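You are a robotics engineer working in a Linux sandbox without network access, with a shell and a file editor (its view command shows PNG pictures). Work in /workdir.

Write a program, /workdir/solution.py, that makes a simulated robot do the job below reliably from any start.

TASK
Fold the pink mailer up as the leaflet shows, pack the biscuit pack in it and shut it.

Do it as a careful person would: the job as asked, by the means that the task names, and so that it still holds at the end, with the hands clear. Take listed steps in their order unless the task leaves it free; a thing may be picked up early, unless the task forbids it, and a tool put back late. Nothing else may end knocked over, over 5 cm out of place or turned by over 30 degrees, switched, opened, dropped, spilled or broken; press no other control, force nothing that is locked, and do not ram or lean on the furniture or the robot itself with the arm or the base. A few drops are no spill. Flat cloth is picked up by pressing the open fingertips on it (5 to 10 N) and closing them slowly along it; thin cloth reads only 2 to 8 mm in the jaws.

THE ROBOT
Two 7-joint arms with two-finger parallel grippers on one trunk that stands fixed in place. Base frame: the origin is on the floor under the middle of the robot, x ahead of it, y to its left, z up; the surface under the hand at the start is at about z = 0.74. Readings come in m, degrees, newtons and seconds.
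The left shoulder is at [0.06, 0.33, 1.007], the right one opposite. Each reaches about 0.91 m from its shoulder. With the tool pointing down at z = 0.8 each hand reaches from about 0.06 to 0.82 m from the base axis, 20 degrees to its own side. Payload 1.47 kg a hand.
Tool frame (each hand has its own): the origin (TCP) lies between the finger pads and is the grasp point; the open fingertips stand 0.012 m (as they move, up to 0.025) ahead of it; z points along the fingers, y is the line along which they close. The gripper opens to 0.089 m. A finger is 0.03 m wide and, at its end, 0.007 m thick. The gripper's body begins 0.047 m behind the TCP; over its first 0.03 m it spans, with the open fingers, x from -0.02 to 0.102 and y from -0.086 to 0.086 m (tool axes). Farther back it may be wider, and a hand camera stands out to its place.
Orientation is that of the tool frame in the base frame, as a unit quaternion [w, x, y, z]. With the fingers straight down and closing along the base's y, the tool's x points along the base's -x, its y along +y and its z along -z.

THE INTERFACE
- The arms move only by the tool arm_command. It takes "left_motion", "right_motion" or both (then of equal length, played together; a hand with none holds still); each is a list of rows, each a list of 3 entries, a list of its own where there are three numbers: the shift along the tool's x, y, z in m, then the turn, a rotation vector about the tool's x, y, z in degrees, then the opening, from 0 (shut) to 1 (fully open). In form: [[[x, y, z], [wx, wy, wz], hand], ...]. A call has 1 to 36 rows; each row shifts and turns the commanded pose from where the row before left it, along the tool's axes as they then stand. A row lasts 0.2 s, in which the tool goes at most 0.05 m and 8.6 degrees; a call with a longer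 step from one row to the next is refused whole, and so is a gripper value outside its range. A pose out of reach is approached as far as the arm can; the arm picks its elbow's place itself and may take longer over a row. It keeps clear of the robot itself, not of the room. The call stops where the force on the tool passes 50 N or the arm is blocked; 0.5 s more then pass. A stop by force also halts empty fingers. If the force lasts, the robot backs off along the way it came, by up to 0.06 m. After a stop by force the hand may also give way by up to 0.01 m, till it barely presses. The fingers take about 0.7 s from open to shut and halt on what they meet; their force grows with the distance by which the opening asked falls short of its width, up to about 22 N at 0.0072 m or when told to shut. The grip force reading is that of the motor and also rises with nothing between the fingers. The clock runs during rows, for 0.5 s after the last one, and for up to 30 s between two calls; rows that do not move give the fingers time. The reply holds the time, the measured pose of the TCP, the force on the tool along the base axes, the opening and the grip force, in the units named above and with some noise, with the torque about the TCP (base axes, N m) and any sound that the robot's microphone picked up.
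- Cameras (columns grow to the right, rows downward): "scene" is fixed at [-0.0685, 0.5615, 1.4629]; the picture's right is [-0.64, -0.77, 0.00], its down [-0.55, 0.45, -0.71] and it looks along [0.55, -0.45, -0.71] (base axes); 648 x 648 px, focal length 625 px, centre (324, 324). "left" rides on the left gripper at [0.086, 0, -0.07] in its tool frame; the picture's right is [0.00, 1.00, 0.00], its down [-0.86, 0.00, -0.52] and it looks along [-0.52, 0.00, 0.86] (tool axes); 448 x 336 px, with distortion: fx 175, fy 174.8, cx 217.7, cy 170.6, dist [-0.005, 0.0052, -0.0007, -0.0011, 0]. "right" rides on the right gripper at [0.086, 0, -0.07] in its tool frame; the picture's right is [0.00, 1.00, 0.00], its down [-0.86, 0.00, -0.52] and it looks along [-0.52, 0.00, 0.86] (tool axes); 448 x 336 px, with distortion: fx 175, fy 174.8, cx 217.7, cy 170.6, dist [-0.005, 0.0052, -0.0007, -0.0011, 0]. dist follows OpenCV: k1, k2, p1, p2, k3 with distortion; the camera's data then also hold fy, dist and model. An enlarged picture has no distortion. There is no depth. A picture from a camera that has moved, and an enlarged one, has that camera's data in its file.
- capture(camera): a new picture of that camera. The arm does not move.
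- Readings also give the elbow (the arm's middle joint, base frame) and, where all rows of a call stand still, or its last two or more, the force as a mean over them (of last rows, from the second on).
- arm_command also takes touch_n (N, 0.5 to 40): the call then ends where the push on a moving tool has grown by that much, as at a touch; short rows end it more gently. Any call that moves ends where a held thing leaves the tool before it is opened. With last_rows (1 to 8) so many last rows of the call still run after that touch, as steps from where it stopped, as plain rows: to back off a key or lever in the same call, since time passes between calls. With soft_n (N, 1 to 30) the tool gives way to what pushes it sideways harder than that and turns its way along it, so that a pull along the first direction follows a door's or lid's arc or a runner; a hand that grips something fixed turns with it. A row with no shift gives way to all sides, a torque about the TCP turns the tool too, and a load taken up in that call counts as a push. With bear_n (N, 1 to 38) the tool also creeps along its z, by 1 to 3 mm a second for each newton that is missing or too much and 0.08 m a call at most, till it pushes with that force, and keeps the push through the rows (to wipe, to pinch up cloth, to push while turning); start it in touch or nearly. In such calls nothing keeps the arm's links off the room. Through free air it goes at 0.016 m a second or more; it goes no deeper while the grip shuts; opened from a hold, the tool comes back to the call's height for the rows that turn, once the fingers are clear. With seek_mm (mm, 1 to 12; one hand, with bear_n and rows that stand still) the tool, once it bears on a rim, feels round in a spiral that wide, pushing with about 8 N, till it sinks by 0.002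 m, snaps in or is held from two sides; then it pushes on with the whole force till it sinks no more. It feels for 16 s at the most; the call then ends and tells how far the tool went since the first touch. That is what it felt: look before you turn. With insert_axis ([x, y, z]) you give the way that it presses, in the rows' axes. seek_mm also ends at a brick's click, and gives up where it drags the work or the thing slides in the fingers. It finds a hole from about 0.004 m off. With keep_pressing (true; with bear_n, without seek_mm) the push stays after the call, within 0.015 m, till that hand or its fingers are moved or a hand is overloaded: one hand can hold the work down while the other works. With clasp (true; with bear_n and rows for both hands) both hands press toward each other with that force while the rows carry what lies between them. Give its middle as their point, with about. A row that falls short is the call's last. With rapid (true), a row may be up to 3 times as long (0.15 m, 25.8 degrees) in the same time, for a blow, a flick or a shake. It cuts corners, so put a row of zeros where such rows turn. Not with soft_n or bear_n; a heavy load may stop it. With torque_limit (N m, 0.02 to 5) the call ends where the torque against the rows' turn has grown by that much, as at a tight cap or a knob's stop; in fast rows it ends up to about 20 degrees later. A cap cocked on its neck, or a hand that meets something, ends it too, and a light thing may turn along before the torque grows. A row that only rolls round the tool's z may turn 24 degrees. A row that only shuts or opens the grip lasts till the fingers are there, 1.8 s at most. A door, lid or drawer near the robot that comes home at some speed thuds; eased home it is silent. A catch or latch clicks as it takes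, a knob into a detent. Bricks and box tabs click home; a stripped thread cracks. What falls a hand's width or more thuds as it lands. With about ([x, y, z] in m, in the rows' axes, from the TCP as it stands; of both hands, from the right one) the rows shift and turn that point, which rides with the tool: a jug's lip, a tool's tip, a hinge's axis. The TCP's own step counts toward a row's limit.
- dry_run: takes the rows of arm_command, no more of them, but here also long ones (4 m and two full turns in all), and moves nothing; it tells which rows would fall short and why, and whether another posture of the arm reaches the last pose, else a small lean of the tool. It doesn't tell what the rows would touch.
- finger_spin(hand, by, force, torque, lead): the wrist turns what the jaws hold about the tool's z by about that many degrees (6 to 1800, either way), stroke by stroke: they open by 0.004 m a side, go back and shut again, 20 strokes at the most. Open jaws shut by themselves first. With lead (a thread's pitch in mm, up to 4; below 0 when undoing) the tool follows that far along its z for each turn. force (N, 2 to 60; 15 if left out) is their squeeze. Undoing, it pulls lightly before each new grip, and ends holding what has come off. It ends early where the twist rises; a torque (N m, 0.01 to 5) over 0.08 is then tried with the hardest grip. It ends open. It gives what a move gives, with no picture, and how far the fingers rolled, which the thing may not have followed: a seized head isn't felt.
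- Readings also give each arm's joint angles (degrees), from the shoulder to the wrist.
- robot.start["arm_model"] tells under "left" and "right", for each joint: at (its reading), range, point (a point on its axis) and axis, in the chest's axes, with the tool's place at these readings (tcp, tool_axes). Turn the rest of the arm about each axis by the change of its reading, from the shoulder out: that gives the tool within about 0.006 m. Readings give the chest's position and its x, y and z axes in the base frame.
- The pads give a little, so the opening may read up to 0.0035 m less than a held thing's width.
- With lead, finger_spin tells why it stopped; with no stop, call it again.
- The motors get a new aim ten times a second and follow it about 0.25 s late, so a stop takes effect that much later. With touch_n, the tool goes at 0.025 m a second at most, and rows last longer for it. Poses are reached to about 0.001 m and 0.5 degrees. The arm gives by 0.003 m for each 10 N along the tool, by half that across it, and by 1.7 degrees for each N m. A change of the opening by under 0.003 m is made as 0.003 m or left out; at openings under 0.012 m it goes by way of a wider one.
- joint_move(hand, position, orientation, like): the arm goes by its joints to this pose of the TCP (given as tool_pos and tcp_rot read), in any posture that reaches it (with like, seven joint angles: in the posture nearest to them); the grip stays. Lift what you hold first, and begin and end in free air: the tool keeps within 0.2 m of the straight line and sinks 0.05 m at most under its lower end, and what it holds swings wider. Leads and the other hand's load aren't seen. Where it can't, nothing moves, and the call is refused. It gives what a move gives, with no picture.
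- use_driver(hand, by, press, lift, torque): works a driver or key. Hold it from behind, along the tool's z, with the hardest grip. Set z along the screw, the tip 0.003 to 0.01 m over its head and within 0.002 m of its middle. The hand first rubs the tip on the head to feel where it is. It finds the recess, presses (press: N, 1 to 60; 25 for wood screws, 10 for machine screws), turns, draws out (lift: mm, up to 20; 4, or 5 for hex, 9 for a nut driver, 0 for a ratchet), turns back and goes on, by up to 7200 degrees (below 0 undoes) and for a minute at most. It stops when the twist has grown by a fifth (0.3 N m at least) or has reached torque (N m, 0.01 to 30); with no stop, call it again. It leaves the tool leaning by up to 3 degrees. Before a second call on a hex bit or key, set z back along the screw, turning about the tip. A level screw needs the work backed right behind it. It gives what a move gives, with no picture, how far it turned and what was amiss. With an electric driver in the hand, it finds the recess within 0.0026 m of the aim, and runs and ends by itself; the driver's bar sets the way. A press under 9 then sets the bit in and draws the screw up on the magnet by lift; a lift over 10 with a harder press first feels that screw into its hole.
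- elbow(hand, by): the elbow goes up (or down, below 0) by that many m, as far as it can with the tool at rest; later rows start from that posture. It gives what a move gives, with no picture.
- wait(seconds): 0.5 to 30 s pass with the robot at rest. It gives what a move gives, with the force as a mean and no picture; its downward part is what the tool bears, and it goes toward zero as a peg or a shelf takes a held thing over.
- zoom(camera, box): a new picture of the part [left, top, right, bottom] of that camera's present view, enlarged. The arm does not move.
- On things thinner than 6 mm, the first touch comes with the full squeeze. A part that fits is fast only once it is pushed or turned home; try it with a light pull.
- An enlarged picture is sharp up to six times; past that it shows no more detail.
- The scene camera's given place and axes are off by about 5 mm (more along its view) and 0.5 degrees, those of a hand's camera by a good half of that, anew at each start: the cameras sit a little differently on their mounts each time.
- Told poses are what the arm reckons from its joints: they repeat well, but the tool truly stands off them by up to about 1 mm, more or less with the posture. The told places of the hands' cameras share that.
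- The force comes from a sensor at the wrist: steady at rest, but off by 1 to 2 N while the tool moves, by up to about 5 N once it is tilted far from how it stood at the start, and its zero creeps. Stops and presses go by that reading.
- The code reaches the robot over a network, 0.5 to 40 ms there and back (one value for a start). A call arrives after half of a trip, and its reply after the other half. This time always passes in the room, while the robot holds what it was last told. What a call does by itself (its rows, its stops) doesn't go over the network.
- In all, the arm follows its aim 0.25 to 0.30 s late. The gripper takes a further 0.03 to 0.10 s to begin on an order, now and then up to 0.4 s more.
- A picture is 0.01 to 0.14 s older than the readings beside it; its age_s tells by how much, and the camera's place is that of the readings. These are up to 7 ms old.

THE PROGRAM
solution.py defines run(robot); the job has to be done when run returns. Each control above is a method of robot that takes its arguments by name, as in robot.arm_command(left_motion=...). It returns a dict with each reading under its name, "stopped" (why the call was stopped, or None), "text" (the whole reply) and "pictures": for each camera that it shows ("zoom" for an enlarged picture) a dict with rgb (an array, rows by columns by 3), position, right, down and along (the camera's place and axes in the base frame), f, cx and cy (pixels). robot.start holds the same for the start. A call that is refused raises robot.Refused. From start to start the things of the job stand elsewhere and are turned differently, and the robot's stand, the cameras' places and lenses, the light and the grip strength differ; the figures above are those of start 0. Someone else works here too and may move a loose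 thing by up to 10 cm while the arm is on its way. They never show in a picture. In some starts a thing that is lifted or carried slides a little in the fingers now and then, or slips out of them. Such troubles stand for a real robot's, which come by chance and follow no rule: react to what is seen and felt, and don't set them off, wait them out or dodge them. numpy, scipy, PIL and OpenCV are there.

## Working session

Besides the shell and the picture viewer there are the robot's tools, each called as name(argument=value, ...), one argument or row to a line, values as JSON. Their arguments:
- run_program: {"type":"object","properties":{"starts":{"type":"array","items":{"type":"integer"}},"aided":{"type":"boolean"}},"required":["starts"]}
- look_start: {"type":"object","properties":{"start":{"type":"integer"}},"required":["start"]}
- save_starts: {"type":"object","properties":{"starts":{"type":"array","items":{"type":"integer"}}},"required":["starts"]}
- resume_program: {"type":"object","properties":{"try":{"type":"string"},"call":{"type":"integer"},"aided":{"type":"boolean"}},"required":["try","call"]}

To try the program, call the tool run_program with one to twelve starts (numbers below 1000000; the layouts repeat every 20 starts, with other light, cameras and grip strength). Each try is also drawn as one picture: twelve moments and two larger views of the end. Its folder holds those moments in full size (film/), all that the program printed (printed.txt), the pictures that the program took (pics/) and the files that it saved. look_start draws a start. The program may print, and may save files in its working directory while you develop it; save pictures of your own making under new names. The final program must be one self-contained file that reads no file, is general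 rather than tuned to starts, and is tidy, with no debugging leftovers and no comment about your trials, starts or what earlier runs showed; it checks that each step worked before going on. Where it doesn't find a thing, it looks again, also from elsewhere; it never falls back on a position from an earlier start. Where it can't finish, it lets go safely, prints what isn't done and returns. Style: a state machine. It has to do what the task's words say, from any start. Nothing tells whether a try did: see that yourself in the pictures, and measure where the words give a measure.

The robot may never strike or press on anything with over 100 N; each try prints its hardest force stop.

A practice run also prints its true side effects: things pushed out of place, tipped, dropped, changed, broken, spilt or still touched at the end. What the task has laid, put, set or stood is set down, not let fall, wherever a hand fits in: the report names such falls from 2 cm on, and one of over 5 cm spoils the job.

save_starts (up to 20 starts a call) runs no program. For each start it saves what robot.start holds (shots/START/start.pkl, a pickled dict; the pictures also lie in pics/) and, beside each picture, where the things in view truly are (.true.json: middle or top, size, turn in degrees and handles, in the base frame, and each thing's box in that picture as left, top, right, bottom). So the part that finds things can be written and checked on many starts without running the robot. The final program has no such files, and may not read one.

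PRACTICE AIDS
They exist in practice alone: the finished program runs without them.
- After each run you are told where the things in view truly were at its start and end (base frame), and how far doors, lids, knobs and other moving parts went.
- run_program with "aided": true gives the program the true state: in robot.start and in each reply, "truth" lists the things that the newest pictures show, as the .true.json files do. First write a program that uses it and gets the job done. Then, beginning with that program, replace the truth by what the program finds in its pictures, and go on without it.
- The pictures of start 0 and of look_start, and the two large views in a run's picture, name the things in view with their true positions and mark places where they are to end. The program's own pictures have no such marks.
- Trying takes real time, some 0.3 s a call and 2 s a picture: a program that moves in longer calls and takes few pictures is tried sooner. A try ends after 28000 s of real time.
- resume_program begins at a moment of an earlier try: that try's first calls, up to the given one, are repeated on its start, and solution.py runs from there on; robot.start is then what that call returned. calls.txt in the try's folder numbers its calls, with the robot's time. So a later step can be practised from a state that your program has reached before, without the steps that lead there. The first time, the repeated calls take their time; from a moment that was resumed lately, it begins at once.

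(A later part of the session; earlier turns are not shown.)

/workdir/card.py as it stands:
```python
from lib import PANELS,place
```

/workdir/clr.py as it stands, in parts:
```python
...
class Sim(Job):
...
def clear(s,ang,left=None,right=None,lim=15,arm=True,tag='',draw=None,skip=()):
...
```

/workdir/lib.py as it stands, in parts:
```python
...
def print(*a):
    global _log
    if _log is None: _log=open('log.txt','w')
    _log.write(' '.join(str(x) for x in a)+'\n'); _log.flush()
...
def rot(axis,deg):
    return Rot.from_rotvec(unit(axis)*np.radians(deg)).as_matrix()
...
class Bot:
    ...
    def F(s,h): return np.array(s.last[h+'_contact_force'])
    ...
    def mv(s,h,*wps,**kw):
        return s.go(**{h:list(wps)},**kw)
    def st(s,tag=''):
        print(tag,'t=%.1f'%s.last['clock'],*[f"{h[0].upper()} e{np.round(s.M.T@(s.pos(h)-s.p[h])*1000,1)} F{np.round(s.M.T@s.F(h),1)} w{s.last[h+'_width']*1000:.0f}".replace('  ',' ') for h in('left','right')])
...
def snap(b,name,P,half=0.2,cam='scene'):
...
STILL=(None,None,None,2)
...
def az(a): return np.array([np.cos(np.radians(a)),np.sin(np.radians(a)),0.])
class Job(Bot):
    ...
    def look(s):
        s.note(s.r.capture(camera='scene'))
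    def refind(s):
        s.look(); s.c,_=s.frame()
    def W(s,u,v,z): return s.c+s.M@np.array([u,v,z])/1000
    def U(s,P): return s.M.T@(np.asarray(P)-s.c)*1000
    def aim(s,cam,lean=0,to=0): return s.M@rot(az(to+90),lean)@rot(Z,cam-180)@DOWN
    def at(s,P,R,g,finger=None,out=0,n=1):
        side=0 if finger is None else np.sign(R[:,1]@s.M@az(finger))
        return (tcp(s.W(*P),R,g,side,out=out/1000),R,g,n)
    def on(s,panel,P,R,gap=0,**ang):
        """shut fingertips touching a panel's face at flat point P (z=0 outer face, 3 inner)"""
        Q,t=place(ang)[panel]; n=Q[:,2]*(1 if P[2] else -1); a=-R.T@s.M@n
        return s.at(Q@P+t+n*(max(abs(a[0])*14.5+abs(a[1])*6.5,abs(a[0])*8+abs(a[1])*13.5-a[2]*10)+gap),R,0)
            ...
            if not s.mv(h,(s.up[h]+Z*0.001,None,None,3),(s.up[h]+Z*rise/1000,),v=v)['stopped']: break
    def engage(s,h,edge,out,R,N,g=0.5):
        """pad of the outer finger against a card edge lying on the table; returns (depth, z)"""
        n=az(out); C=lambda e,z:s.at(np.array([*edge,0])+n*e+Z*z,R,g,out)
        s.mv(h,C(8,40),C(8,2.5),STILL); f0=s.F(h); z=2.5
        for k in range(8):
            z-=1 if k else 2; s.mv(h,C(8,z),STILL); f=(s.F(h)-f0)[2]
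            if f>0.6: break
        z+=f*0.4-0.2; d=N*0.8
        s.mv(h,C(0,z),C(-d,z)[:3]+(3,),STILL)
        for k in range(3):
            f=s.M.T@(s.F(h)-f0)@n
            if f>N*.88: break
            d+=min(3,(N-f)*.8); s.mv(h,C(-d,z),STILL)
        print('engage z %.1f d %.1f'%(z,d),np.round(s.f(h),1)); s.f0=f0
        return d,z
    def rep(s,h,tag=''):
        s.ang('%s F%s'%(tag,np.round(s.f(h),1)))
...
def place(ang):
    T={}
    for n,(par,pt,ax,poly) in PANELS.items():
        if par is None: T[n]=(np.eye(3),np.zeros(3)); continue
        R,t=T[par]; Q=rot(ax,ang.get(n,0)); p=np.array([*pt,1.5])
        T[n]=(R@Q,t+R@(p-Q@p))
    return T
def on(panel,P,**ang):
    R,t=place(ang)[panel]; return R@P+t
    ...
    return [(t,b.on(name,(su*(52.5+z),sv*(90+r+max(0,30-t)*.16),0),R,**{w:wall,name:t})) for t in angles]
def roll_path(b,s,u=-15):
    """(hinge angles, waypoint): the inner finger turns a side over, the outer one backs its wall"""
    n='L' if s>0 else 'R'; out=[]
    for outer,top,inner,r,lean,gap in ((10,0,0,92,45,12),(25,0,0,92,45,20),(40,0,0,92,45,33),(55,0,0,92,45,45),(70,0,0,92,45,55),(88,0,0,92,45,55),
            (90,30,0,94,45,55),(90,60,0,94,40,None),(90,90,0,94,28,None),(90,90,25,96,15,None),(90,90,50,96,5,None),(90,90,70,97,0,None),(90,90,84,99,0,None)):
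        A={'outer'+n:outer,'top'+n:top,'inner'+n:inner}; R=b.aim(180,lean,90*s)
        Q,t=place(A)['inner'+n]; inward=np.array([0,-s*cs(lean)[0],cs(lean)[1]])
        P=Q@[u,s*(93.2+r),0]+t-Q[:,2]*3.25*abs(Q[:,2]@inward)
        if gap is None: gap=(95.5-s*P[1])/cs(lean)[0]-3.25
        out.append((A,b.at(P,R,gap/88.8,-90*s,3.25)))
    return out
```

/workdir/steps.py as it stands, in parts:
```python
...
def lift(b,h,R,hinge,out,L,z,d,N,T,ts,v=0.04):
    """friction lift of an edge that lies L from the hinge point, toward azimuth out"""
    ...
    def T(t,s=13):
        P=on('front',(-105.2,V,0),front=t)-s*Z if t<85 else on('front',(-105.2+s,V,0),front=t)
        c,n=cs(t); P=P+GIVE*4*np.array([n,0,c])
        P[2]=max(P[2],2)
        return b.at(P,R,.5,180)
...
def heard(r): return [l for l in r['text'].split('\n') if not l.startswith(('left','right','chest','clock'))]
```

View /workdir/start0/pics/000_scene.png

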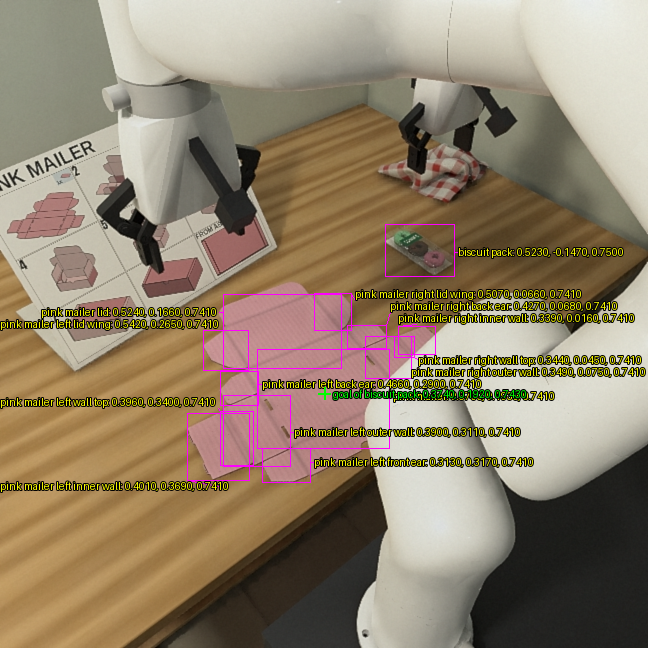

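```bash
cd /workdir; ls runs | tail -5; ./L; ls runs/029_start19 runs/029_start19/film; cat runs/029_start19/calls.txt | tail -50 | cut -c1-100; python -c "
import pickle,numpy as np
P=pickle.load(open('poses.pkl','rb'))
for k in range(20): print(k,np.round(P[k],3))"
```

```text
025_start19
026_start19
027_start19
028_start19
029_start19
jmove left [ 65. -19. -60. 145. -15. 45. -159.] [63.4, -18.6, -58.2, 145.1, -14.2, 44.6, -160.2] None [0.4 -0. 0.1]
hold 2 [0. 0.6 29.9]
jmove right [27. 16. 0. 123. 87. 31. 129.] [25.9, 16.4, 1.6, 123.3, 87.7, 30.5, 127.8] None [0.3 0.3 -0.2]
bear F[-1.1 0.8 0.4] BW=67 FW=73 LBE=80 LFE=82 RBE=157 RFE=-4 RWT=1 ((0.45, 0.189, 0.741), -87.0, 0)
rest F[-0.4 0.6 -0.3] BW=67 FW=73 LBE=80 LFE=82 RBE=82 RFE=-4 RWT=1 
fear F[0.6 0.3 0.8] BW=67 FW=67 LBE=80 LFE=82 RBE=82 RFE=159 RWT=1 
rest F[-0.2 0.2 -0.1] BW=67 FW=66 LBE=80 LFE=82 RBE=82 RFE=83 RWT=1 
jmove right [ 27. 10. 12. 124. 3. 43. -146.] [26.1, 10.3, 13.4, 124.3, 2.1, 42.7, -145.4] None [-0.1 0.1 0.3]
engage z 0.7 d 3.6 [-1.3 -7.1 3.4]
lift F[-0.3 0.2 0.2] BW=67 FW=66 LBE=80 LFE=82 RBE=82 RFE=83 RIW=-2 ROW=3 RWT=-1 
STOP stopped in row 6 (right hand): the arm was blocked (forearm on something outside); the com
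rest F[-0.2 0.2 0.1] BW=67 FW=66 LBE=80 LFE=82 RFE=83 RIW=-2 ROW=3 RWT=-1 
STOP stopped in row 2 (right hand): the arm was blocked (forearm on something outside); the com|3 F[-0.2 0.1 0.1] BW=67 FW=66 LBE=80 LFE=82 RFE=83 RIW=-2 ROW=3 RWT=-1 ((0.451, 0.188, 0.741), -87.0, 0)
STOP stopped in row 4 (right hand): the arm was blocked; the commanded pose is now the measured|6 F[-0.1 0.3 0.1] BW=67 FW=66 LBE=80 LFE=82 RFE=83 RIW=-2 ROW=3 RWT=-1 ((0.451, 0.189, 0.741), -87.0, 0)
SHORT right [-4. 2. -8.] ['hardest press of base, trunk or arm so far: 59 N', 'stops so far: 3']|7 F[-0.1 -0.1 0. ] BW=67 FW=66 LBE=80 LFE=82 RBE=82 RFE=83 RIW=-2 ROW=3 RWT=-1 |8 F[0. 0.2 0. ] BW=67 FW=66 LBE=80 LFE=82 RBE=82 RFE=84 RIW=-2 ROW=3 RWT=-1 ((0.451, 0.19, 0.741), -87.0, 0)|9 F[-0.2 -0.1 0. ] BW=67 FW=66 LBE=80 LFE=82 RBE=82 RFE=83 RIW=-2 ROW=3 RWT=-1 ((0.45, 0.191, 0.741), -88.0, 0)|10 F[-0.3 0.1 0.1] BW=67 FW=66 LBE=80 LFE=82 RBE=82 RFE=83 RIW=-2 ROW=3 RWT=-1 ((0.45, 0.192, 0.741), -88.0, 0)|11 F[-0.2 0.1 0.2] BW=67 FW=66 LBE=80 LFE=82 RBE=82 RFE=83 RIW=-2 ROW=3 RWT=-1 ((0.449, 0.192, 0.741), -88.0, 0)|12 F[-0.2 0.1 0.4] BW=67 FW=66 LBE=80 LFE=82 RBE=82 RFE=83 RIW=-2 ROW=3 RWT=-1 |13 F[-0.2 0.2 0.4] BW=67 FW=66 LBE=80 LFE=82 RBE=82 RFE=83 RIW=-2 ROW=3 RWT=-1 ((0.449, 0.193, 0.741), -88.0, 0)
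pinch F[0.8 1. 3.2] BW=67 FW=66 LBE=80 LFE=82 RBE=82 RFE=90 RIW=-2 ROW=3 RWT=-1 ((0.448, 0.19, 0.741), -88.0, 0)| L e[7.9 -3.7 12. ] F[-0.4 -0.1 -0.5] w0 R e[0.7 0.3 2. ] F[0.8 1. 3.2] w3|['hardest press of base, trunk or arm so far: 59 N', 'stops so far: 3']|runs/029_start19:
calls.txt
film
film.png
log.txt
pics
printed.txt
s1.png
s2.png
solution.py

runs/029_start19/film:
00_119s.png
01_122s.png
02_136s.png
03_149s.png
04_157s.png
05_173s.png
06_177s.png
07_181s.png
08_185s.png
09_190s.png
10_193s.png
11_195s.png
66 122.4 s capture
67 129.4 s joint_move
68 131.5 s arm_command
69 133.2 s arm_command
70 134.6 s arm_command
71 136.0 s arm_command
72 136.0 s capture
73 141.7 s joint_move
74 143.3 s arm_command
75 146.6 s arm_command
76 146.7 s capture
77 149.0 s arm_command
78 149.1 s capture
79 150.8 s arm_command
80 154.2 s arm_command
81 154.2 s capture
82 156.6 s arm_command
83 156.6 s capture
84 163.8 s joint_move
85 163.8 s capture
86 165.4 s arm_command
87 166.6 s arm_command
88 168.3 s arm_command
89 172.7 s arm_command
90 172.7 s capture
91 174.3 s arm_command
92 177.3 s arm_command
93 177.3 s capture
94 179.0 s arm_command
95 179.1 s capture
96 181.0 s arm_command
97 181.1 s capture
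98 183.8 s arm_command
99 183.8 s capture
100 185.2 s arm_command
101 185.2 s capture
102 186.8 s arm_command
103 186.8 s capture
104 188.6 s arm_command
105 188.7 s capture
106 188.7 s zoom
107 190.3 s arm_command
108 190.3 s capture
109 191.7 s arm_command
110 191.7 s capture
111 192.9 s arm_command
112 192.9 s capture
113 194.9 s arm_command
114 194.9 s capture
115 194.9 s zoom
0 [ 0.37   0.193 -0.173]
1 [0.406 0.167 0.459]
2 [ 0.346  0.139 -0.23 ]
3 [ 0.411  0.172 -0.102]
4 [ 0.387  0.172 -0.056]
5 [0.34  0.161 0.063]
6 [ 0.301  0.161 -0.023]
7 [0.351 0.074 0.145]
8 [ 0.312  0.044 -0.066]
9 [0.309 0.113 0.053]
10 [0.344 0.099 0.046]
11 [0.359 0.109 0.129]
12 [ 0.32   0.181 -0.201]
13 [ 0.332  0.211 -0.056]
14 [0.334 0.113 0.155]
15 [ 0.359  0.136 -0.073]
16 [ 0.39   0.118 -0.188]
17 [ 0.326  0.134 -0.183]
18 [0.311 0.166 0.209]
19 [ 0.385  0.194 -0.066]
```

```bash
cd /workdir; cat runs/029_start19/printed.txt | tail -20 | cut -c1-400; cat > e.py <<'EOF'
def run(robot):
    b=Job(robot); b.g['right']=0; s=-1; h='right'
    R=b.aim(180,5,90*s); b.refind()
    d,z=b.engage(h,(-27,205.8*s),90*s,R,4.5); b.look(); b.rep(h,'eng')
    for ts in ((1,),(2,),(4,),(6,8),(10,12),(14,17),(20,23),(26,30),(34,38,42),(46,50)):
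        P=lift(b,h,R,(-27,93.2*s),90*s,112.6,z,d,4.5,1.3,ts,v=.06); b.look(); b.rep(h,ts)
        if ts[0] in(4,14): snap(b,'s%d'%ts[0],b.W(-27,-180,20),.1)
EOF
./B
```

```text
(no output)
```

resume_program(
  try="029_start19",
  call=84,
  aided=true,
)

```text
start 19: the program ran to its end; ended at 182 s after 29 calls; force stops 0; side effects: mailer is still touched; picture: runs/030_start19/film.png
truly, at the start (base frame, m): pink mailer middle [0.385, 0.194, 0.741], turned -94.0 degrees; biscuit pack middle [0.545, -0.118, 0.75], turned 140.0 degrees; pink mailer inside top [0.389, 0.194, 0.743], turned -94.0 degrees; pink mailer left inner wall middle [0.397, 0.373, 0.741], turned to 0.0 degrees (shut 90.0, open 0.0); pink mailer left wall top middle [0.395, 0.344, 0.741], turned to 0.0 degrees (shut 90.0, open 0.0); pink mailer left back ear middle [0.47, 0.301, 0.741], turned to 0.0 degrees (shut 90.0, open 0.0); pink mailer left outer wall middle [0.393, 0.314, 0.741], turned to -0.0 degrees (shut 90.0, open 0.0); pink mailer left lid wing middle [0.548, 0.285, 0.741], turned to 0.0 degrees (shut 90.0, open 0.0); pink mailer left front ear middle [0.315, 0.312, 0.741], turned to -0.0 degrees (shut 90.0, open 0.0); pink mailer right inner wall middle [0.373, 0.015, 0.741], turned to 0.0 degrees (shut 90.0, open 0.0); pink mailer back wall middle [0.464, 0.189, 0.741], turned to -0.0 degrees (shut 90.0, open 0.0); pink mailer right wall top middle [0.375, 0.045, 0.741], turned to 0.0 degrees (shut 90.0, open 0.0); pink mailer lid middle [0.541, 0.184, 0.741], turned to -0.0 degrees (shut 90.0, open 0.0); pink mailer right outer wall middle [0.377, 0.074, 0.741], turned to -0.0 degrees (shut 90.0, open 0.0); pink mailer right back ear middle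 [0.455, 0.077, 0.741], turned to 0.0 degrees (shut 90.0, open 0.0); pink mailer tuck flap middle [0.615, 0.179, 0.741], turned to -0.0 degrees (shut 90.0, open 0.0)
truly, at the end (base frame, m): pink mailer middle [0.45, 0.189, 0.741], turned -87.0 degrees; biscuit pack middle [0.545, -0.118, 0.75], turned 140.0 degrees; pink mailer inside top [0.454, 0.189, 0.743], turned -87.0 degrees; pink mailer left front ear middle [0.403, 0.28, 0.774], turned to 82.0 degrees (shut 90.0, open 0.0); pink mailer left back ear middle [0.487, 0.285, 0.773], turned to 80.4 degrees (shut 90.0, open 0.0); pink mailer left outer wall middle [0.444, 0.309, 0.742], turned to 0.3 degrees (shut 90.0, open 0.0); pink mailer front wall middle [0.387, 0.186, 0.765], turned to 65.8 degrees (shut 90.0, open 0.0); pink mailer right front ear middle [0.413, 0.094, 0.774], turned to 82.7 degrees (shut 90.0, open 0.0); pink mailer back wall middle [0.513, 0.192, 0.766], turned to 66.9 degrees (shut 90.0, open 0.0); pink mailer left wall top middle [0.442, 0.339, 0.742], turned to -0.0 degrees (shut 90.0, open 0.0); pink mailer right wall top middle [0.458, 0.039, 0.743], turned to -0.4 degrees (shut 90.0, open 0.0); pink mailer right outer wall middle [0.456, 0.069, 0.742], turned to 2.0 degrees (shut 90.0, open 0.0); pink mailer right back ear middle [0.496, 0.098, 0.773], turned to 81.9 degrees (shut 90.0, open 0.0); pink mailer right inner wall middle [0.459, 0.01, 0.744], turned to -1.2 degrees (shut 90.0, open 0.0); pink mailer left inner wall middle [0.441, 0.368, 0.742], turned to -0.0 degrees (shut 90.0, open 0.0); pink mailer right lid wing middle [0.548, 0.093, 0.838], turned to 0.3 degrees (shut 90.0, open 0.0)
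truly, parts that move: pink mailer left inner wall turns from 90 (shut) to 0 (open) degrees: 0 at the start, 0 to 0 on the way, -0 at the end; pink mailer left wall top turns from 90 (shut) to 0 (open) degrees: 0 at the start, 0 to 0 on the way, -0 at the end; pink mailer left back ear turns from 90 (shut) to 0 (open) degrees: 0 at the start, 0 to 80.5 on the way, 80.4 at the end; pink mailer left outer wall turns from 90 (shut) to 0 (open) degrees: -0 at the start, -0 to 0.3 on the way, 0.3 at the end; pink mailer left lid wing turns from 90 (shut) to 0 (open) degrees: 0 at the start, 0 to 0 on the way, 0 at the end; pink mailer left front ear turns from 90 (shut) to 0 (open) degrees: -0 at the start, -0 to 82.1 on the way, 82 at the end; pink mailer right inner wall turns from 90 (shut) to 0 (open) degrees: 0 at the start, -1.2 to 13.9 on the way, -1.2 at the end; pink mailer back wall turns from 90 (shut) to 0 (open) degrees: -0 at the start, -0 to 70.3 on the way, 66.9 at the end
```

```bash
cd /workdir; cat $(ls -d runs/* | tail -1)/log.txt
```

```text
engage z 0.7 d 3.6 [-1.7 -7.3  3.7]
eng F[-1.7 -7.3  3.7] BW=67 FW=66 LBE=80 LFE=82 RBE=82 RFE=83 RWT=1 ((0.45, 0.189, 0.741), -87.0, 0)
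(1,) F[-0.4 -6.8  0.2] BW=67 FW=66 LBE=80 LFE=82 RBE=82 RFE=83 RWT=1 
(2,) F[-0.4 -6.7  0.2] BW=67 FW=66 LBE=80 LFE=82 RBE=82 RFE=83 ROW=1 RWT=1 
(4,) F[-0.7 -6.7  0.4] BW=67 FW=66 LBE=80 LFE=82 RBE=82 RFE=83 RIW=2 ROW=1 RWT=2 
(6, 8) F[-0.4 -6.7  1. ] BW=67 FW=66 LBE=80 LFE=82 RBE=82 RFE=83 RIW=6 ROW=2 RWT=6 
(10, 12) F[-0.1 -5.9  1.2] BW=67 FW=66 LBE=80 LFE=82 RBE=82 RFE=83 RIW=8 ROW=4 RWT=8 
(14, 17) F[-0.  -4.7  1. ] BW=67 FW=66 LBE=80 LFE=82 RBE=82 RFE=83 RIW=10 ROW=6 RWT=11 
(20, 23) F[-0.4 -3.9  1.3] BW=67 FW=66 LBE=80 LFE=82 RBE=82 RFE=83 RIW=13 ROW=10 RWT=13 
(26, 30) F[-0.5 -3.2  1.1] BW=67 FW=66 LBE=80 LFE=82 RBE=82 RFE=83 RIW=14 ROW=16 RWT=15 
(34, 38, 42) F[-0.1  0.2  0.1] BW=67 FW=66 LBE=80 LFE=82 RBE=82 RFE=83 RIW=-1 ROW=2 
(46, 50) F[-0.1  0.2  0.3] BW=67 FW=66 LBE=80 LFE=82 RBE=82 RFE=83 RIW=-1 ROW=2 
```

```bash
cd /workdir
python - <<'EOF'
import re
s=open('lib.py').read()
i=s.index('def roll_path')
s=s[:i]+'''def roll_path(b,s,z0,d,u=-27):
    """(hinge angles, waypoint): the inner finger turns a side over, the outer one backs its wall"""
    n='L' if s>0 else 'R'; out=[]; inward=-s*Y; R=b.aim(180,1.5,-90*s)
    for outer,top,inner,low,push in ((.3,1,1,0,1),(.6,2,2,0,1),(1,4,4,0,1),(2,6,6,0,1),(4,8,8,0,1),(6,11,10,0,1),(10,13,13,0,1),(16,15,15,0,1),(24,16,16,1,1),(34,16,16,3,.9),(46,15,15,6,.7),(58,14,14,8,.5)):
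        A={'outer'+n:outer,'top'+n:top,'inner'+n:inner}
        P=on('inner'+n,(u,205.8*s,0),**A)+Z*(z0-low+.5*min(1,outer/4))+inward*d*push
        out.append((A,b.at(P,R,.7,-90*s,6.5)))
    for outer,top,inner in ((75,14,14),(88,15,15),(91,30,15),(91,55,15),(91,75,15),(91,90,15),(91,90,35),(91,90,50),(91,90,62),(91,90,74),(91,90,84)):
        A={'outer'+n:outer,'top'+n:top,'inner'+n:inner}; Q,t=place(A)['inner'+n]
        P=Q@[u,197*s,0]+t-Q[:,2]*(3.25*abs(Q[1,2])-1.5)
        gap=62 if top+inner<=95 else max(0,94.7-s*P[1]-3.25)
        out.append((A,b.at(P,b.aim(180),gap/88.8,-90*s,3.25)))
    return out
'''
s=s.replace('''    def engage(s,h,edge,out,R,N,g=0.5):''','''    def engage(s,h,edge,out,R,N,g=0.5,back=False):''')
s=s.replace('''C=lambda e,z:s.at(np.array([*edge,0])+n*e+Z*z,R,g,out)''','''C=lambda e,z:s.at(np.array([*edge,0])+n*e+Z*z,R,g,out+180*back,6.5*back)''')
open('lib.py','w').write(s)
EOF
cat > e.py <<'EOF'
def run(robot):
    b=Job(robot); b.g['right']=0; s=-1; h='right'
    R=b.aim(180,1.5,-90*s); b.refind()
    d,z=b.engage(h,(-27,205.8*s),90*s,R,4.5,g=.7,back=True); b.look(); b.rep(h,'eng')
    path=roll_path(b,s,z,d)
    for a,c in ((0,4),(4,8),(8,10),(10,12),(12,14),(14,16),(16,17),(17,18),(18,19),(19,20),(20,21),(21,22),(22,23)):
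        b.mv(h,*[w for _,w in path[a:c]],STILL,v=.06); b.look(); b.rep(h,list(path[c-1][0].values()))
        if c in(18,): snap(b,'s%d'%c,b.W(0,-60,40),.12)
    r=b.mv(h,b.at((-27,89.8*s,11),b.aim(180),0,n=4),STILL); b.look(); b.rep(h,'pinch'); b.st(); print(heard(r))
    r=b.mv(h,b.at((-27,89.8*s,7),b.aim(180),0,n=4),STILL); b.look(); b.rep(h,'down'); b.st(); print(heard(r))
    r=b.mv(h,b.at((-27,89.8*s,11),b.aim(180),.4,n=4),b.at((-27,89.8*s,120),b.aim(180),.4)); b.look(); b.rep(h,'off'); b.st(); print(heard(r))
    snap(b,'s2',b.W(0,-60,40),.12)
EOF
./B; cat > t.py <<'EOF'
from clr import *
b=Sim(19); b.c=np.array([.45,.189,.74]); b.M=rot(Z,3)
base=dict(front=66,back=67,fearL=82,fearR=83,bearL=80,bearR=82)
L=b.at((-12,55,3),b.aim(180,6,90),0)
for A,w in roll_path(b,-1,.5,3.6)[::2]:
    clear(b,{**base,**A},L,w,lim=12,tag=str(list(A.values()))+str(np.round(b.U(w[0])))+' %.2f'%w[2],skip=('l.finger/base',))
EOF
python t.py
```

```text
[0.3, 1, 1][ -27. -239.   24.] 0.70 r.finger/innerR=-0 l.knuckle/fearL=5 {'l': [-50, 15, 57, 148, -15, 24, -157], 'r': [35, 20, 2, 128, -3, 32, -143]}
[1, 4, 4][ -27. -239.   32.] 0.70 r.finger/innerR=-0 l.knuckle/fearL=5 {'l': [-50, 15, 57, 148, -15, 24, -157], 'r': [36, 19, 1, 128, -3, 33, -144]}
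[4, 8, 8][ -27. -236.   45.] 0.70 r.finger/innerR=-1 l.knuckle/fearL=5 {'l': [-50, 15, 57, 148, -15, 24, -157], 'r': [37, 18, 0, 128, -2, 36, -144]}
[10, 13, 13][ -27. -229.   65.] 0.70 r.finger/innerR=-1 l.knuckle/fearL=5 {'l': [-50, 15, 57, 148, -15, 24, -157], 'r': [36, 16, 2, 126, -3, 39, -143]}
[24, 16, 16][ -27. -211.   91.] 0.70 r.finger/innerR=-1 l.knuckle/fearL=5 {'l': [-50, 15, 57, 148, -15, 24, -157], 'r': [40, 14, 0, 123, -2, 44, -142]}
[46, 15, 15][ -27. -182.  113.] 0.70 r.finger/innerR=-1 l.knuckle/fearL=5 {'l': [-50, 15, 57, 148, -15, 24, -157], 'r': [42, 15, 0, 118, -2, 48, -140]}
[75, 14, 14][ -27. -135.  123.] 0.70 r.finger/innerR=-1 l.knuckle/fearL=5 {'l': [-50, 15, 57, 148, -15, 24, -157], 'r': [46, 19, 0, 111, 0, 51, -137]}
[91, 30, 15][-27. -93. 113.] 0.70 r.finger/innerR=-1 l.knuckle/fearL=5 {'l': [-50, 15, 57, 148, -15, 24, -157], 'r': [49, 25, 0, 104, 0, 52, -134]}
[91, 75, 15][-27. -76.  76.] 0.70 r.finger/innerR=-1 l.knuckle/fearL=5 r.finger/fearR=11 {'l': [-50, 15, 57, 148, -15, 24, -157], 'r': [50, 30, 0, 102, 0, 48, -133]}
[91, 90, 35][-27. -73.  54.] 0.48 r.finger/fearR=-1 r.finger/innerR=-1 r.finger/outerR=1 r.finger/topR=1 l.knuckle/fearL=5 {'l': [-50, 15, 57, 148, -15, 24, -157], 'r': [50, 33, 0, 102, 0, 45, -133]}
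[91, 90, 62][-27. -81.  41.] 0.32 r.finger/fearR=-1 r.finger/innerR=-1 r.finger/outerR=0 r.finger/topR=1 l.knuckle/fearL=5 r.knuckle/fearR=6 r.knuckle/topR=8 r.knuckle/outerR=8 {'l': [-50, 15, 57, 148, -15, 24, -157], 'r': [50, 33, 0, 104, 0, 43, -133]}
[91, 90, 84][-27. -88.  36.] 0.15 r.finger/fearR=-1 r.finger/innerR=-1 r.finger/outerR=0 r.finger/topR=3 r.knuckle/fearR=4 l.knuckle/fearL=5 r.knuckle/topR=6 r.knuckle/outerR=6 r.knuckle/innerR=7 r.finger/base=8 {'l': [-50, 15, 57, 148, -15, 24, -157], 'r': [49, 33, 0, 105, 0, 42, -134]}
```

resume_program(
  try="029_start19",
  call=84,
  aided=true,
)

```text
start 19: the program ran to its end; ended at 199 s after 45 calls; force stops 0; side effects: mailer is still touched; picture: runs/031_start19/film.png
truly, at the start (base frame, m): pink mailer middle [0.385, 0.194, 0.741], turned -94.0 degrees; biscuit pack middle [0.545, -0.118, 0.75], turned 140.0 degrees; pink mailer inside top [0.389, 0.194, 0.743], turned -94.0 degrees; pink mailer left inner wall middle [0.397, 0.373, 0.741], turned to 0.0 degrees (shut 90.0, open 0.0); pink mailer left wall top middle [0.395, 0.344, 0.741], turned to 0.0 degrees (shut 90.0, open 0.0); pink mailer left back ear middle [0.47, 0.301, 0.741], turned to 0.0 degrees (shut 90.0, open 0.0); pink mailer left outer wall middle [0.393, 0.314, 0.741], turned to -0.0 degrees (shut 90.0, open 0.0); pink mailer left lid wing middle [0.548, 0.285, 0.741], turned to 0.0 degrees (shut 90.0, open 0.0); pink mailer left front ear middle [0.315, 0.312, 0.741], turned to -0.0 degrees (shut 90.0, open 0.0); pink mailer right inner wall middle [0.373, 0.015, 0.741], turned to 0.0 degrees (shut 90.0, open 0.0); pink mailer back wall middle [0.464, 0.189, 0.741], turned to -0.0 degrees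 (shut 90.0, open 0.0); pink mailer right wall top middle [0.375, 0.045, 0.741], turned to 0.0 degrees (shut 90.0, open 0.0); pink mailer lid middle [0.541, 0.184, 0.741], turned to -0.0 degrees (shut 90.0, open 0.0); pink mailer right outer wall middle [0.377, 0.074, 0.741], turned to -0.0 degrees (shut 90.0, open 0.0); pink mailer right back ear middle [0.455, 0.077, 0.741], turned to 0.0 degrees (shut 90.0, open 0.0); pink mailer tuck flap middle [0.615, 0.179, 0.741], turned to -0.0 degrees (shut 90.0, open 0.0)
truly, at the end (base frame, m): pink mailer middle [0.45, 0.189, 0.741], turned -87.0 degrees; biscuit pack middle [0.545, -0.118, 0.75], turned 140.0 degrees; pink mailer inside top [0.454, 0.189, 0.743], turned -87.0 degrees; pink mailer left front ear middle [0.404, 0.28, 0.773], turned to 82.0 degrees (shut 90.0, open 0.0); pink mailer left back ear middle [0.487, 0.285, 0.773], turned to 80.4 degrees (shut 90.0, open 0.0); pink mailer left outer wall middle [0.444, 0.309, 0.742], turned to 0.3 degrees (shut 90.0, open 0.0); pink mailer front wall middle [0.387, 0.186, 0.766], turned to 66.6 degrees (shut 90.0, open 0.0); pink mailer back wall middle [0.513, 0.192, 0.766], turned to 66.9 degrees (shut 90.0, open 0.0); pink mailer left wall top middle [0.442, 0.338, 0.742], turned to -0.0 degrees (shut 90.0, open 0.0); pink mailer right front ear middle [0.413, 0.094, 0.774], turned to 82.7 degrees (shut 90.0, open 0.0); pink mailer left inner wall middle [0.441, 0.368, 0.742], turned to -0.0 degrees (shut 90.0, open 0.0); pink mailer right lid wing middle [0.548, 0.093, 0.838], turned to 0.3 degrees (shut 90.0, open 0.0); pink mailer right back ear middle [0.496, 0.098, 0.773], turned to 81.9 degrees (shut 90.0, open 0.0); pink mailer left lid wing middle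 [0.538, 0.295, 0.838], turned to 0.0 degrees (shut 90.0, open 0.0); pink mailer lid middle [0.543, 0.194, 0.837], turned to 0.6 degrees (shut 90.0, open 0.0); pink mailer right outer wall middle [0.456, 0.069, 0.742], turned to 0.4 degrees (shut 90.0, open 0.0)
truly, parts that move: pink mailer left inner wall turns from 90 (shut) to 0 (open) degrees: 0 at the start, 0 to 0 on the way, -0 at the end; pink mailer left wall top turns from 90 (shut) to 0 (open) degrees: 0 at the start, 0 to 0 on the way, -0 at the end; pink mailer left back ear turns from 90 (shut) to 0 (open) degrees: 0 at the start, 0 to 80.5 on the way, 80.4 at the end; pink mailer left outer wall turns from 90 (shut) to 0 (open) degrees: -0 at the start, -0 to 0.3 on the way, 0.3 at the end; pink mailer left lid wing turns from 90 (shut) to 0 (open) degrees: 0 at the start, 0 to 0 on the way, 0 at the end; pink mailer left front ear turns from 90 (shut) to 0 (open) degrees: -0 at the start, -0 to 82 on the way, 82 at the end; pink mailer right inner wall turns from 90 (shut) to 0 (open) degrees: 0 at the start, 0 to 3.6 on the way, 0.5 at the end; pink mailer back wall turns from 90 (shut) to 0 (open) degrees: -0 at the start, -0 to 66.9 on the way, 66.9 at the end
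```

```bash
cd /workdir; cat $(ls -d runs/* | tail -1)/log.txt | sed -E 's/L[BF]E=[0-9]+ //g'
```

```text
engage z -0.1 d 6.4 [-0.2 -3.9  1.8]
eng F[-0.2 -3.9  1.8] BW=67 FW=66 RFE=83 ROW=1 RWT=1 ((0.45, 0.189, 0.741), -87.0, 0)
[2, 6, 6] F[ 0.1 -2.3  0.2] BW=67 FW=66 RFE=83 RIW=4 ROW=5 RWT=4 
[16, 15, 15] F[-0.1  0.2  0.3] BW=67 FW=66 RFE=83 
[34, 16, 16] F[-0.2  0.2  0.3] BW=67 FW=66 RFE=83 
[58, 14, 14] F[-0.1  0.2  0.2] BW=67 FW=66 RBE=82 RFE=83 
[88, 15, 15] F[-0.2  0.1  0.3] BW=67 FW=66 RBE=82 RFE=83 
[91, 55, 15] F[-0.2  0.3  0.3] BW=67 FW=66 RBE=82 RFE=83 
[91, 75, 15] F[-0.3  0.1  0.3] BW=67 FW=66 RBE=82 RFE=83 
[91, 90, 15] F[-0.2  0.2  0.3] BW=67 FW=66 RBE=82 RFE=88 
[91, 90, 35] F[-0.2  0.1  0.3] BW=67 FW=66 RBE=82 RFE=87 
[91, 90, 50] F[-0.3 -0.1  0.2] BW=67 FW=66 RBE=82 RFE=87 
[91, 90, 62] F[-0.3  0.1  0.3] BW=67 FW=66 RBE=82 RFE=87 
[91, 90, 74] F[-0.2  0.1  0.2] BW=67 FW=66 RBE=82 RFE=88 
[91, 90, 84] F[-0.2  0.   0.2] BW=67 FW=66 RBE=82 RFE=87 
pinch F[-0.6 -2.5  2.5] BW=67 FW=66 RBE=82 RFE=90 
 t=195.4 L e[0. 0.1 0. ] F[-0.4 0.5 29.5] w0 R e[ 0.1 -1.2 0.2] F[-0.6 -2.5 2.5] w3
[]
down F[-2.8 -4.8  8.2] BW=67 FW=66 RBE=82 RFE=90 
 t=197.2 L e[0. 0.2 0. ] F[-0.1 0.6 29.3] w0 R e[ 0.3 -1.1 4. ] F[-2.8 -4.8 8.2] w3
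[]
off F[-0.4  0.1 -0.1] BW=67 FW=67 RBE=82 RFE=83 
 t=199.2 L e[0. 0.2 0. ] F[-0.6 0.9 30.4] w0 R e[-0.1 -1.2 -0. ] F[-0.4 0.1 -0.1] w36
[]
```

```bash
cd /workdir; python - <<'EOF'
s=open('lib.py').read()
s=s.replace("out.append((A,b.at(P,R,.7,-90*s,6.5)))","out.append((A,b.at(P,R,0,-90*s,6.5)))").replace("R=b.aim(180,1.5,-90*s)","R=b.aim(180,1.5,90*s)")
s=s.replace("gap=62 if top+inner<=95 else max(0,94.7-s*P[1]-3.25)","gap=min(62,(outer-58)*1.9) if top+inner<=95 else max(0,94.7-s*P[1]-3.25)")
s=s.replace("side=0 if finger is None else np.sign(R[:,1]@s.M@az(finger))","side=0 if finger is None else np.sign(R[:,1]@s.M@az(finger))")
open('lib.py','w').write(s)
EOF
cat > e.py <<'EOF'
def run(robot):
    b=Job(robot); b.g['right']=0; s=-1; h='right'
    R=b.aim(180,1.5,90*s); b.refind()
    d,z=b.engage(h,(-27,205.8*s),90*s,R,4.5,g=0,back=True); b.look(); b.rep(h,'eng')
    for k in range(3):
        path=roll_path(b,s,z,d); b.mv(h,path[0][1],STILL); f=s*(b.M.T@(b.F(h)-b.f0))[1]; print(d,f)
        if f>5.3: break
        d+=(6-f)*.6
    for a,c in ((0,2),(2,4),(4,6),(6,8),(8,10),(10,12),(12,14),(14,16),(16,17),(17,18),(18,19),(19,20),(20,21),(21,22),(22,23)):
        b.mv(h,*[w for _,w in path[a:c]],STILL,v=.06); b.look(); b.rep(h,list(path[c-1][0].values()))
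        if c>7 and b.T['right outer wall']['now']<5: return
        if c in(18,): snap(b,'s%d'%c,b.W(0,-60,40),.12)
    r=b.mv(h,b.at((-27,89.8*s,11),b.aim(180),0,n=4),STILL); b.look(); b.rep(h,'pinch'); b.st(); print(heard(r))
    r=b.mv(h,b.at((-27,89.8*s,7),b.aim(180),0,n=4),STILL); b.look(); b.rep(h,'down'); b.st(); print(heard(r))
    r=b.mv(h,b.at((-27,89.8*s,11),b.aim(180),.4,n=4),b.at((-27,89.8*s,120),b.aim(180),.4)); b.look(); b.rep(h,'off'); b.st(); print(heard(r))
    snap(b,'s2',b.W(0,-60,40),.12)
EOF
./B
```

```text
(no output)
```

resume_program(
  try="029_start19",
  call=84,
  aided=true,
)

```text
start 19: the program ran to its end; ended at 176 s after 14 calls; force stops 0; side effects: mailer is still touched; picture: runs/032_start19/film.png
truly, at the start (base frame, m): pink mailer middle [0.385, 0.194, 0.741], turned -94.0 degrees; biscuit pack middle [0.545, -0.118, 0.75], turned 140.0 degrees; pink mailer inside top [0.389, 0.194, 0.743], turned -94.0 degrees; pink mailer left inner wall middle [0.397, 0.373, 0.741], turned to 0.0 degrees (shut 90.0, open 0.0); pink mailer left wall top middle [0.395, 0.344, 0.741], turned to 0.0 degrees (shut 90.0, open 0.0); pink mailer left back ear middle [0.47, 0.301, 0.741], turned to 0.0 degrees (shut 90.0, open 0.0); pink mailer left outer wall middle [0.393, 0.314, 0.741], turned to -0.0 degrees (shut 90.0, open 0.0); pink mailer left lid wing middle [0.548, 0.285, 0.741], turned to 0.0 degrees (shut 90.0, open 0.0); pink mailer left front ear middle [0.315, 0.312, 0.741], turned to -0.0 degrees (shut 90.0, open 0.0); pink mailer right inner wall middle [0.373, 0.015, 0.741], turned to 0.0 degrees (shut 90.0, open 0.0); pink mailer back wall middle [0.464, 0.189, 0.741], turned to -0.0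 degrees (shut 90.0, open 0.0); pink mailer right wall top middle [0.375, 0.045, 0.741], turned to 0.0 degrees (shut 90.0, open 0.0); pink mailer lid middle [0.541, 0.184, 0.741], turned to -0.0 degrees (shut 90.0, open 0.0); pink mailer right outer wall middle [0.377, 0.074, 0.741], turned to -0.0 degrees (shut 90.0, open 0.0); pink mailer right back ear middle [0.455, 0.077, 0.741], turned to 0.0 degrees (shut 90.0, open 0.0); pink mailer tuck flap middle [0.615, 0.179, 0.741], turned to -0.0 degrees (shut 90.0, open 0.0)
truly, at the end (base frame, m): pink mailer middle [0.45, 0.189, 0.741], turned -87.0 degrees; biscuit pack middle [0.545, -0.118, 0.75], turned 140.0 degrees; pink mailer inside top [0.454, 0.189, 0.743], turned -87.0 degrees; pink mailer left front ear middle [0.403, 0.28, 0.774], turned to 82.0 degrees (shut 90.0, open 0.0); pink mailer left back ear middle [0.487, 0.285, 0.773], turned to 80.5 degrees (shut 90.0, open 0.0); pink mailer left outer wall middle [0.444, 0.309, 0.742], turned to 0.3 degrees (shut 90.0, open 0.0); pink mailer front wall middle [0.387, 0.186, 0.765], turned to 65.8 degrees (shut 90.0, open 0.0); pink mailer right inner wall middle [0.46, 0.01, 0.743], turned to -1.6 degrees (shut 90.0, open 0.0); pink mailer right wall top middle [0.458, 0.039, 0.742], turned to 3.1 degrees (shut 90.0, open 0.0); pink mailer back wall middle [0.513, 0.192, 0.766], turned to 66.9 degrees (shut 90.0, open 0.0); pink mailer left wall top middle [0.442, 0.339, 0.742], turned to -0.0 degrees (shut 90.0, open 0.0); pink mailer right front ear middle [0.413, 0.094, 0.774], turned to 82.7 degrees (shut 90.0, open 0.0); pink mailer right outer wall middle [0.456, 0.069, 0.742], turned to 0.2 degrees (shut 90.0, open 0.0); pink mailer left inner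 wall middle [0.441, 0.368, 0.742], turned to -0.0 degrees (shut 90.0, open 0.0); pink mailer right back ear middle [0.497, 0.098, 0.773], turned to 81.9 degrees (shut 90.0, open 0.0); pink mailer left lid wing middle [0.538, 0.295, 0.838], turned to 0.0 degrees (shut 90.0, open 0.0)
truly, parts that move: pink mailer left inner wall turns from 90 (shut) to 0 (open) degrees: 0 at the start, 0 to 0 on the way, -0 at the end; pink mailer left wall top turns from 90 (shut) to 0 (open) degrees: 0 at the start, 0 to 0 on the way, -0 at the end; pink mailer left back ear turns from 90 (shut) to 0 (open) degrees: 0 at the start, 0 to 80.5 on the way, 80.5 at the end; pink mailer left outer wall turns from 90 (shut) to 0 (open) degrees: -0 at the start, -0 to 0.3 on the way, 0.3 at the end; pink mailer left lid wing turns from 90 (shut) to 0 (open) degrees: 0 at the start, 0 to 0 on the way, 0 at the end; pink mailer left front ear turns from 90 (shut) to 0 (open) degrees: -0 at the start, -0 to 82 on the way, 82 at the end; pink mailer right inner wall turns from 90 (shut) to 0 (open) degrees: 0 at the start, -1.6 to 11.6 on the way, -1.6 at the end; pink mailer back wall turns from 90 (shut) to 0 (open) degrees: -0 at the start, -0 to 66.9 on the way, 66.9 at the end
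```

```bash
cd /workdir; cat $(ls -d runs/* | tail -1)/log.txt | sed -E 's/L[BF]E=[0-9]+ //g'
```

```text
engage z 0.8 d 3.6 [-2.5 -8.2  4.3]
eng F[-2.5 -8.2  4.3] BW=67 FW=66 RFE=83 RWT=1 ((0.45, 0.189, 0.741), -87.0, 0)
3.6 7.468787128162126
[0.6, 2, 2] F[-0.9 -7.3  0.3] BW=67 FW=66 RBE=82 RFE=83 RIW=1 RWT=1 
[2, 6, 6] F[-0.1 -6.5  1. ] BW=67 FW=66 RBE=82 RFE=83 RIW=7 ROW=1 RWT=7 
[6, 11, 10] F[-0.4 -5.2  1.5] BW=67 FW=66 RBE=82 RFE=83 RIW=12 ROW=5 RWT=12 
[16, 15, 15] F[-0.4  0.   0.2] BW=67 FW=66 RBE=82 RFE=83 RIW=-2 RWT=3 
```

```bash
cd /workdir
cat > t.py <<'EOF'
from clr import *
import sys
for (x,y,hd) in ((.45,.189,3),(.44,.13,15)):
  b=Sim(19); b.c=np.array([x,y,.74]); b.M=rot(Z,hd)
  base=dict(front=90,back=80,fearL=82,bearL=80)
  Rw=b.at((-52.5,-45,16),b.aim(90,25,-90),0)
  P=roll_path(b,1,.5,3.6)
  for A,w in [P[i] for i in (0,7,11,13,15,16,17,19,22)]:
    clear(b,{**base,**A},w,Rw,lim=30,tag=str(list(A.values()))+str(np.round(b.U(w[0])))+' %.2f'%w[2],skip=('r.finger/base','finger/','knuckle/'))
EOF
python t.py
```

```text
[0.3, 1, 1][-27. 209.  27.] 0.00 r.body/front=15 r.body/fearR=17 {'l': [14, 5, -24, 152, 8, 24, 165], 'r': [52, 28, 0, 118, 49, 21, -85]}
[16, 15, 15][-27. 191.  81.] 0.00 r.body/front=15 r.body/fearR=17 {'l': [-36, -7, 28, 151, 8, 36, 168], 'r': [52, 28, 0, 118, 49, 21, -85]}
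[58, 14, 14][-27. 134. 122.] 0.00 r.body/front=15 r.body/fearR=17 {'l': [54, -20, -53, 148, -21, 46, -160], 'r': [52, 28, 0, 118, 49, 21, -85]}
[88, 15, 15][-27. 107. 122.] 0.64 r.body/front=15 r.body/fearR=17 {'l': [41, -14, -36, 148, -12, 44, -162], 'r': [52, 28, 0, 118, 49, 21, -85]}
[91, 55, 15][-27.  80.  94.] 0.70 r.body/front=15 r.body/fearR=17 l.body/r.cam=22 {'l': [30, -7, -21, 149, -4, 38, -164], 'r': [52, 28, 0, 118, 49, 21, -85]}
[91, 75, 15][-27.  76.  76.] 0.70 r.body/front=15 r.body/fearR=17 l.body/r.cam=19 {'l': [23, -4, -13, 150, -2, 34, -165], 'r': [52, 28, 0, 118, 49, 21, -85]}
[91, 90, 15][-27.  71.  66.] 0.54 l.body/r.cam=14 r.body/front=15 r.body/fearR=17 {'l': [18, -2, -6, 150, 0, 32, -165], 'r': [52, 28, 0, 118, 49, 21, -85]}
[91, 90, 50][-27.  77.  46.] 0.40 r.body/front=15 r.body/fearR=17 l.body/r.cam=22 {'l': [-28, 2, 38, 151, -2, 28, -165], 'r': [52, 28, 0, 118, 49, 21, -85]}
[91, 90, 84][-27.  88.  36.] 0.15 r.body/front=15 r.body/fearR=17 l.body/topL=25 l.body/outerL=25 l.body/innerL=26 l.body/front=26 l.body/fearL=28 {'l': [-11, 3, 19, 151, -2, 26, -167], 'r': [52, 28, 0, 118, 49, 21, -85]}
[0.3, 1, 1][-27. 209.  27.] 0.00 r.body/front=15 r.body/fearR=17 {'l': [25, -6, -26, 164, -3, 21, -163], 'r': [44, 23, 0, 124, 50, 29, -104]}
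[16, 15, 15][-27. 191.  81.] 0.00 r.body/front=15 r.body/fearR=17 {'l': [23, -18, -21, 161, -8, 35, -156], 'r': [44, 23, 0, 124, 50, 29, -104]}
[58, 14, 14][-27. 134. 122.] 0.00 r.body/front=15 r.body/fearR=17 {'l': [18, -19, -5, 155, 0, 43, -152], 'r': [44, 23, 0, 124, 50, 29, -104]}
[88, 15, 15][-27. 107. 122.] 0.64 r.body/front=15 r.body/fearR=17 {'l': [18, -15, 0, 152, 0, 44, -147], 'r': [44, 23, 0, 124, 50, 29, -104]}
[91, 55, 15][-27.  80.  94.] 0.70 r.body/front=15 r.body/fearR=17 l.body/r.cam=22 {'l': [21, -8, 0, 150, 0, 38, -144], 'r': [44, 23, 0, 124, 50, 29, -104]}
[91, 75, 15][-27.  76.  76.] 0.70 r.body/front=15 r.body/fearR=17 l.body/r.cam=19 {'l': [22, -5, 0, 151, 0, 34, -143], 'r': [44, 23, 0, 124, 50, 29, -104]}
[91, 90, 15][-27.  71.  66.] 0.54 l.body/r.cam=14 r.body/front=15 r.body/fearR=17 {'l': [22, -2, 0, 150, 0, 32, -143], 'r': [44, 23, 0, 124, 50, 29, -104]}
[91, 90, 50][-27.  77.  46.] 0.40 r.body/front=15 r.body/fearR=17 l.body/r.cam=22 {'l': [22, 1, 0, 152, 0, 28, -143], 'r': [44, 23, 0, 124, 50, 29, -104]}
[91, 90, 84][-27.  88.  36.] 0.15 r.body/front=15 r.body/fearR=17 l.body/topL=25 l.body/outerL=25 l.body/innerL=26 l.body/front=26 l.body/fearL=28 {'l': [20, 1, 0, 153, 0, 25, -145], 'r': [44, 23, 0, 124, 50, 29, -104]}
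```

```bash
cd /workdir; cat > t.py <<'EOF'
import pickle,json,glob,numpy as np
m=pickle.load(open('model.pkl','rb'))
print(m['left']['range'],m['right']['range'])
P=pickle.load(open('poses.pkl','rb'))
for k in range(20):
    T={}
    for f in glob.glob(f'shots/{k}/**/*.true.json',recursive=True):
        t=json.load(open(f)); t=t['things'] if isinstance(t,dict) else t
        for x in t: T[x['name']]=x
    p=T.get('biscuit pack'); st=pickle.load(open(f'shots/{k}/start.pkl','rb'))
    print(k,np.round(P[k][:2],3),round(np.degrees(P[k][2])),p and (p['centre'],p['yaw']),np.round(st['chest position'],3),np.round(st['chest axes'][0],3), [n for n in T if 'mailer' not in n and 'pack' not in n])
EOF
python t.py
```

```text
[[-175.0, 175.0], [-116.0, 118.0], [-175.0, 175.0], [-3.0, 181.0], [-175.0, 175.0], [-95.0, 178.0], [-175.0, 175.0]] [[-175.0, 175.0], [-116.0, 118.0], [-175.0, 175.0], [-3.0, 181.0], [-175.0, 175.0], [-95.0, 178.0], [-175.0, 175.0]]
0 [0.37  0.193] -10 ([0.523, -0.147, 0.75], 0.0) [ 0.    -0.     1.007] [1. 0. 0.] []
1 [0.406 0.167] 26 ([0.547, -0.172, 0.75], 123.0) [0.    0.    1.007] [1. 0. 0.] []
2 [0.346 0.139] -13 ([0.544, -0.138, 0.75], -103.0) [-0.    -0.     1.007] [1. 0. 0.] []
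3 [0.411 0.172] -6 ([0.588, -0.084, 0.75], 129.0) [ 0.    -0.     1.007] [1. 0. 0.] []
4 [0.387 0.172] -3 ([0.534, -0.123, 0.75], -159.0) [-0.     0.     1.007] [1. 0. 0.] []
5 [0.34  0.161] 4 ([0.497, -0.123, 0.75], 128.0) [0.    0.    1.007] [1. 0. 0.] []
6 [0.301 0.161] -1 ([0.439, -0.167, 0.75], 147.0) [-0.    -0.     1.007] [1. 0. 0.] []
7 [0.351 0.074] 8 ([0.504, -0.271, 0.75], -143.0) [-0.    -0.     1.007] [1. 0. 0.] ['tea towel']
8 [0.312 0.044] -4 ([0.453, -0.262, 0.75], -165.0) [ 0.    -0.     1.007] [1. 0. 0.] []
9 [0.309 0.113] 3 ([0.44, -0.208, 0.75], -22.0) [ 0.    -0.     1.007] [1. 0. 0.] []
10 [0.344 0.099] 3 ([0.537, -0.14, 0.75], -128.0) [ 0.    -0.     1.007] [1. 0. 0.] []
11 [0.359 0.109] 7 ([0.499, -0.14, 0.75], -78.0) [0.    0.    1.007] [1. 0. 0.] []
12 [0.32  0.181] -12 ([0.486, -0.204, 0.75], -151.0) [ 0.    -0.     1.007] [1. 0. 0.] []
13 [0.332 0.211] -3 ([0.444, -0.201, 0.75], 76.0) [ 0.    -0.     1.007] [1. 0. 0.] []
14 [0.334 0.113] 9 ([0.511, -0.135, 0.75], -90.0) [-0.    -0.     1.007] [1. 0. 0.] []
15 [0.359 0.136] -4 ([0.549, -0.125, 0.75], 40.0) [-0.    -0.     1.007] [1. 0. 0.] []
16 [0.39  0.118] -11 ([0.604, -0.131, 0.75], -15.0) [-0.     0.     1.007] [1. 0. 0.] []
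17 [0.326 0.134] -11 ([0.45, -0.11, 0.75], 148.0) [ 0.    -0.     1.007] [1. 0. 0.] []
18 [0.311 0.166] 12 ([0.491, -0.173, 0.75], 25.0) [-0.    -0.     1.007] [1. 0. 0.] []
19 [0.385 0.194] -4 ([0.545, -0.118, 0.75], 140.0) [-0.     0.     1.007] [1. 0. 0.] []
```

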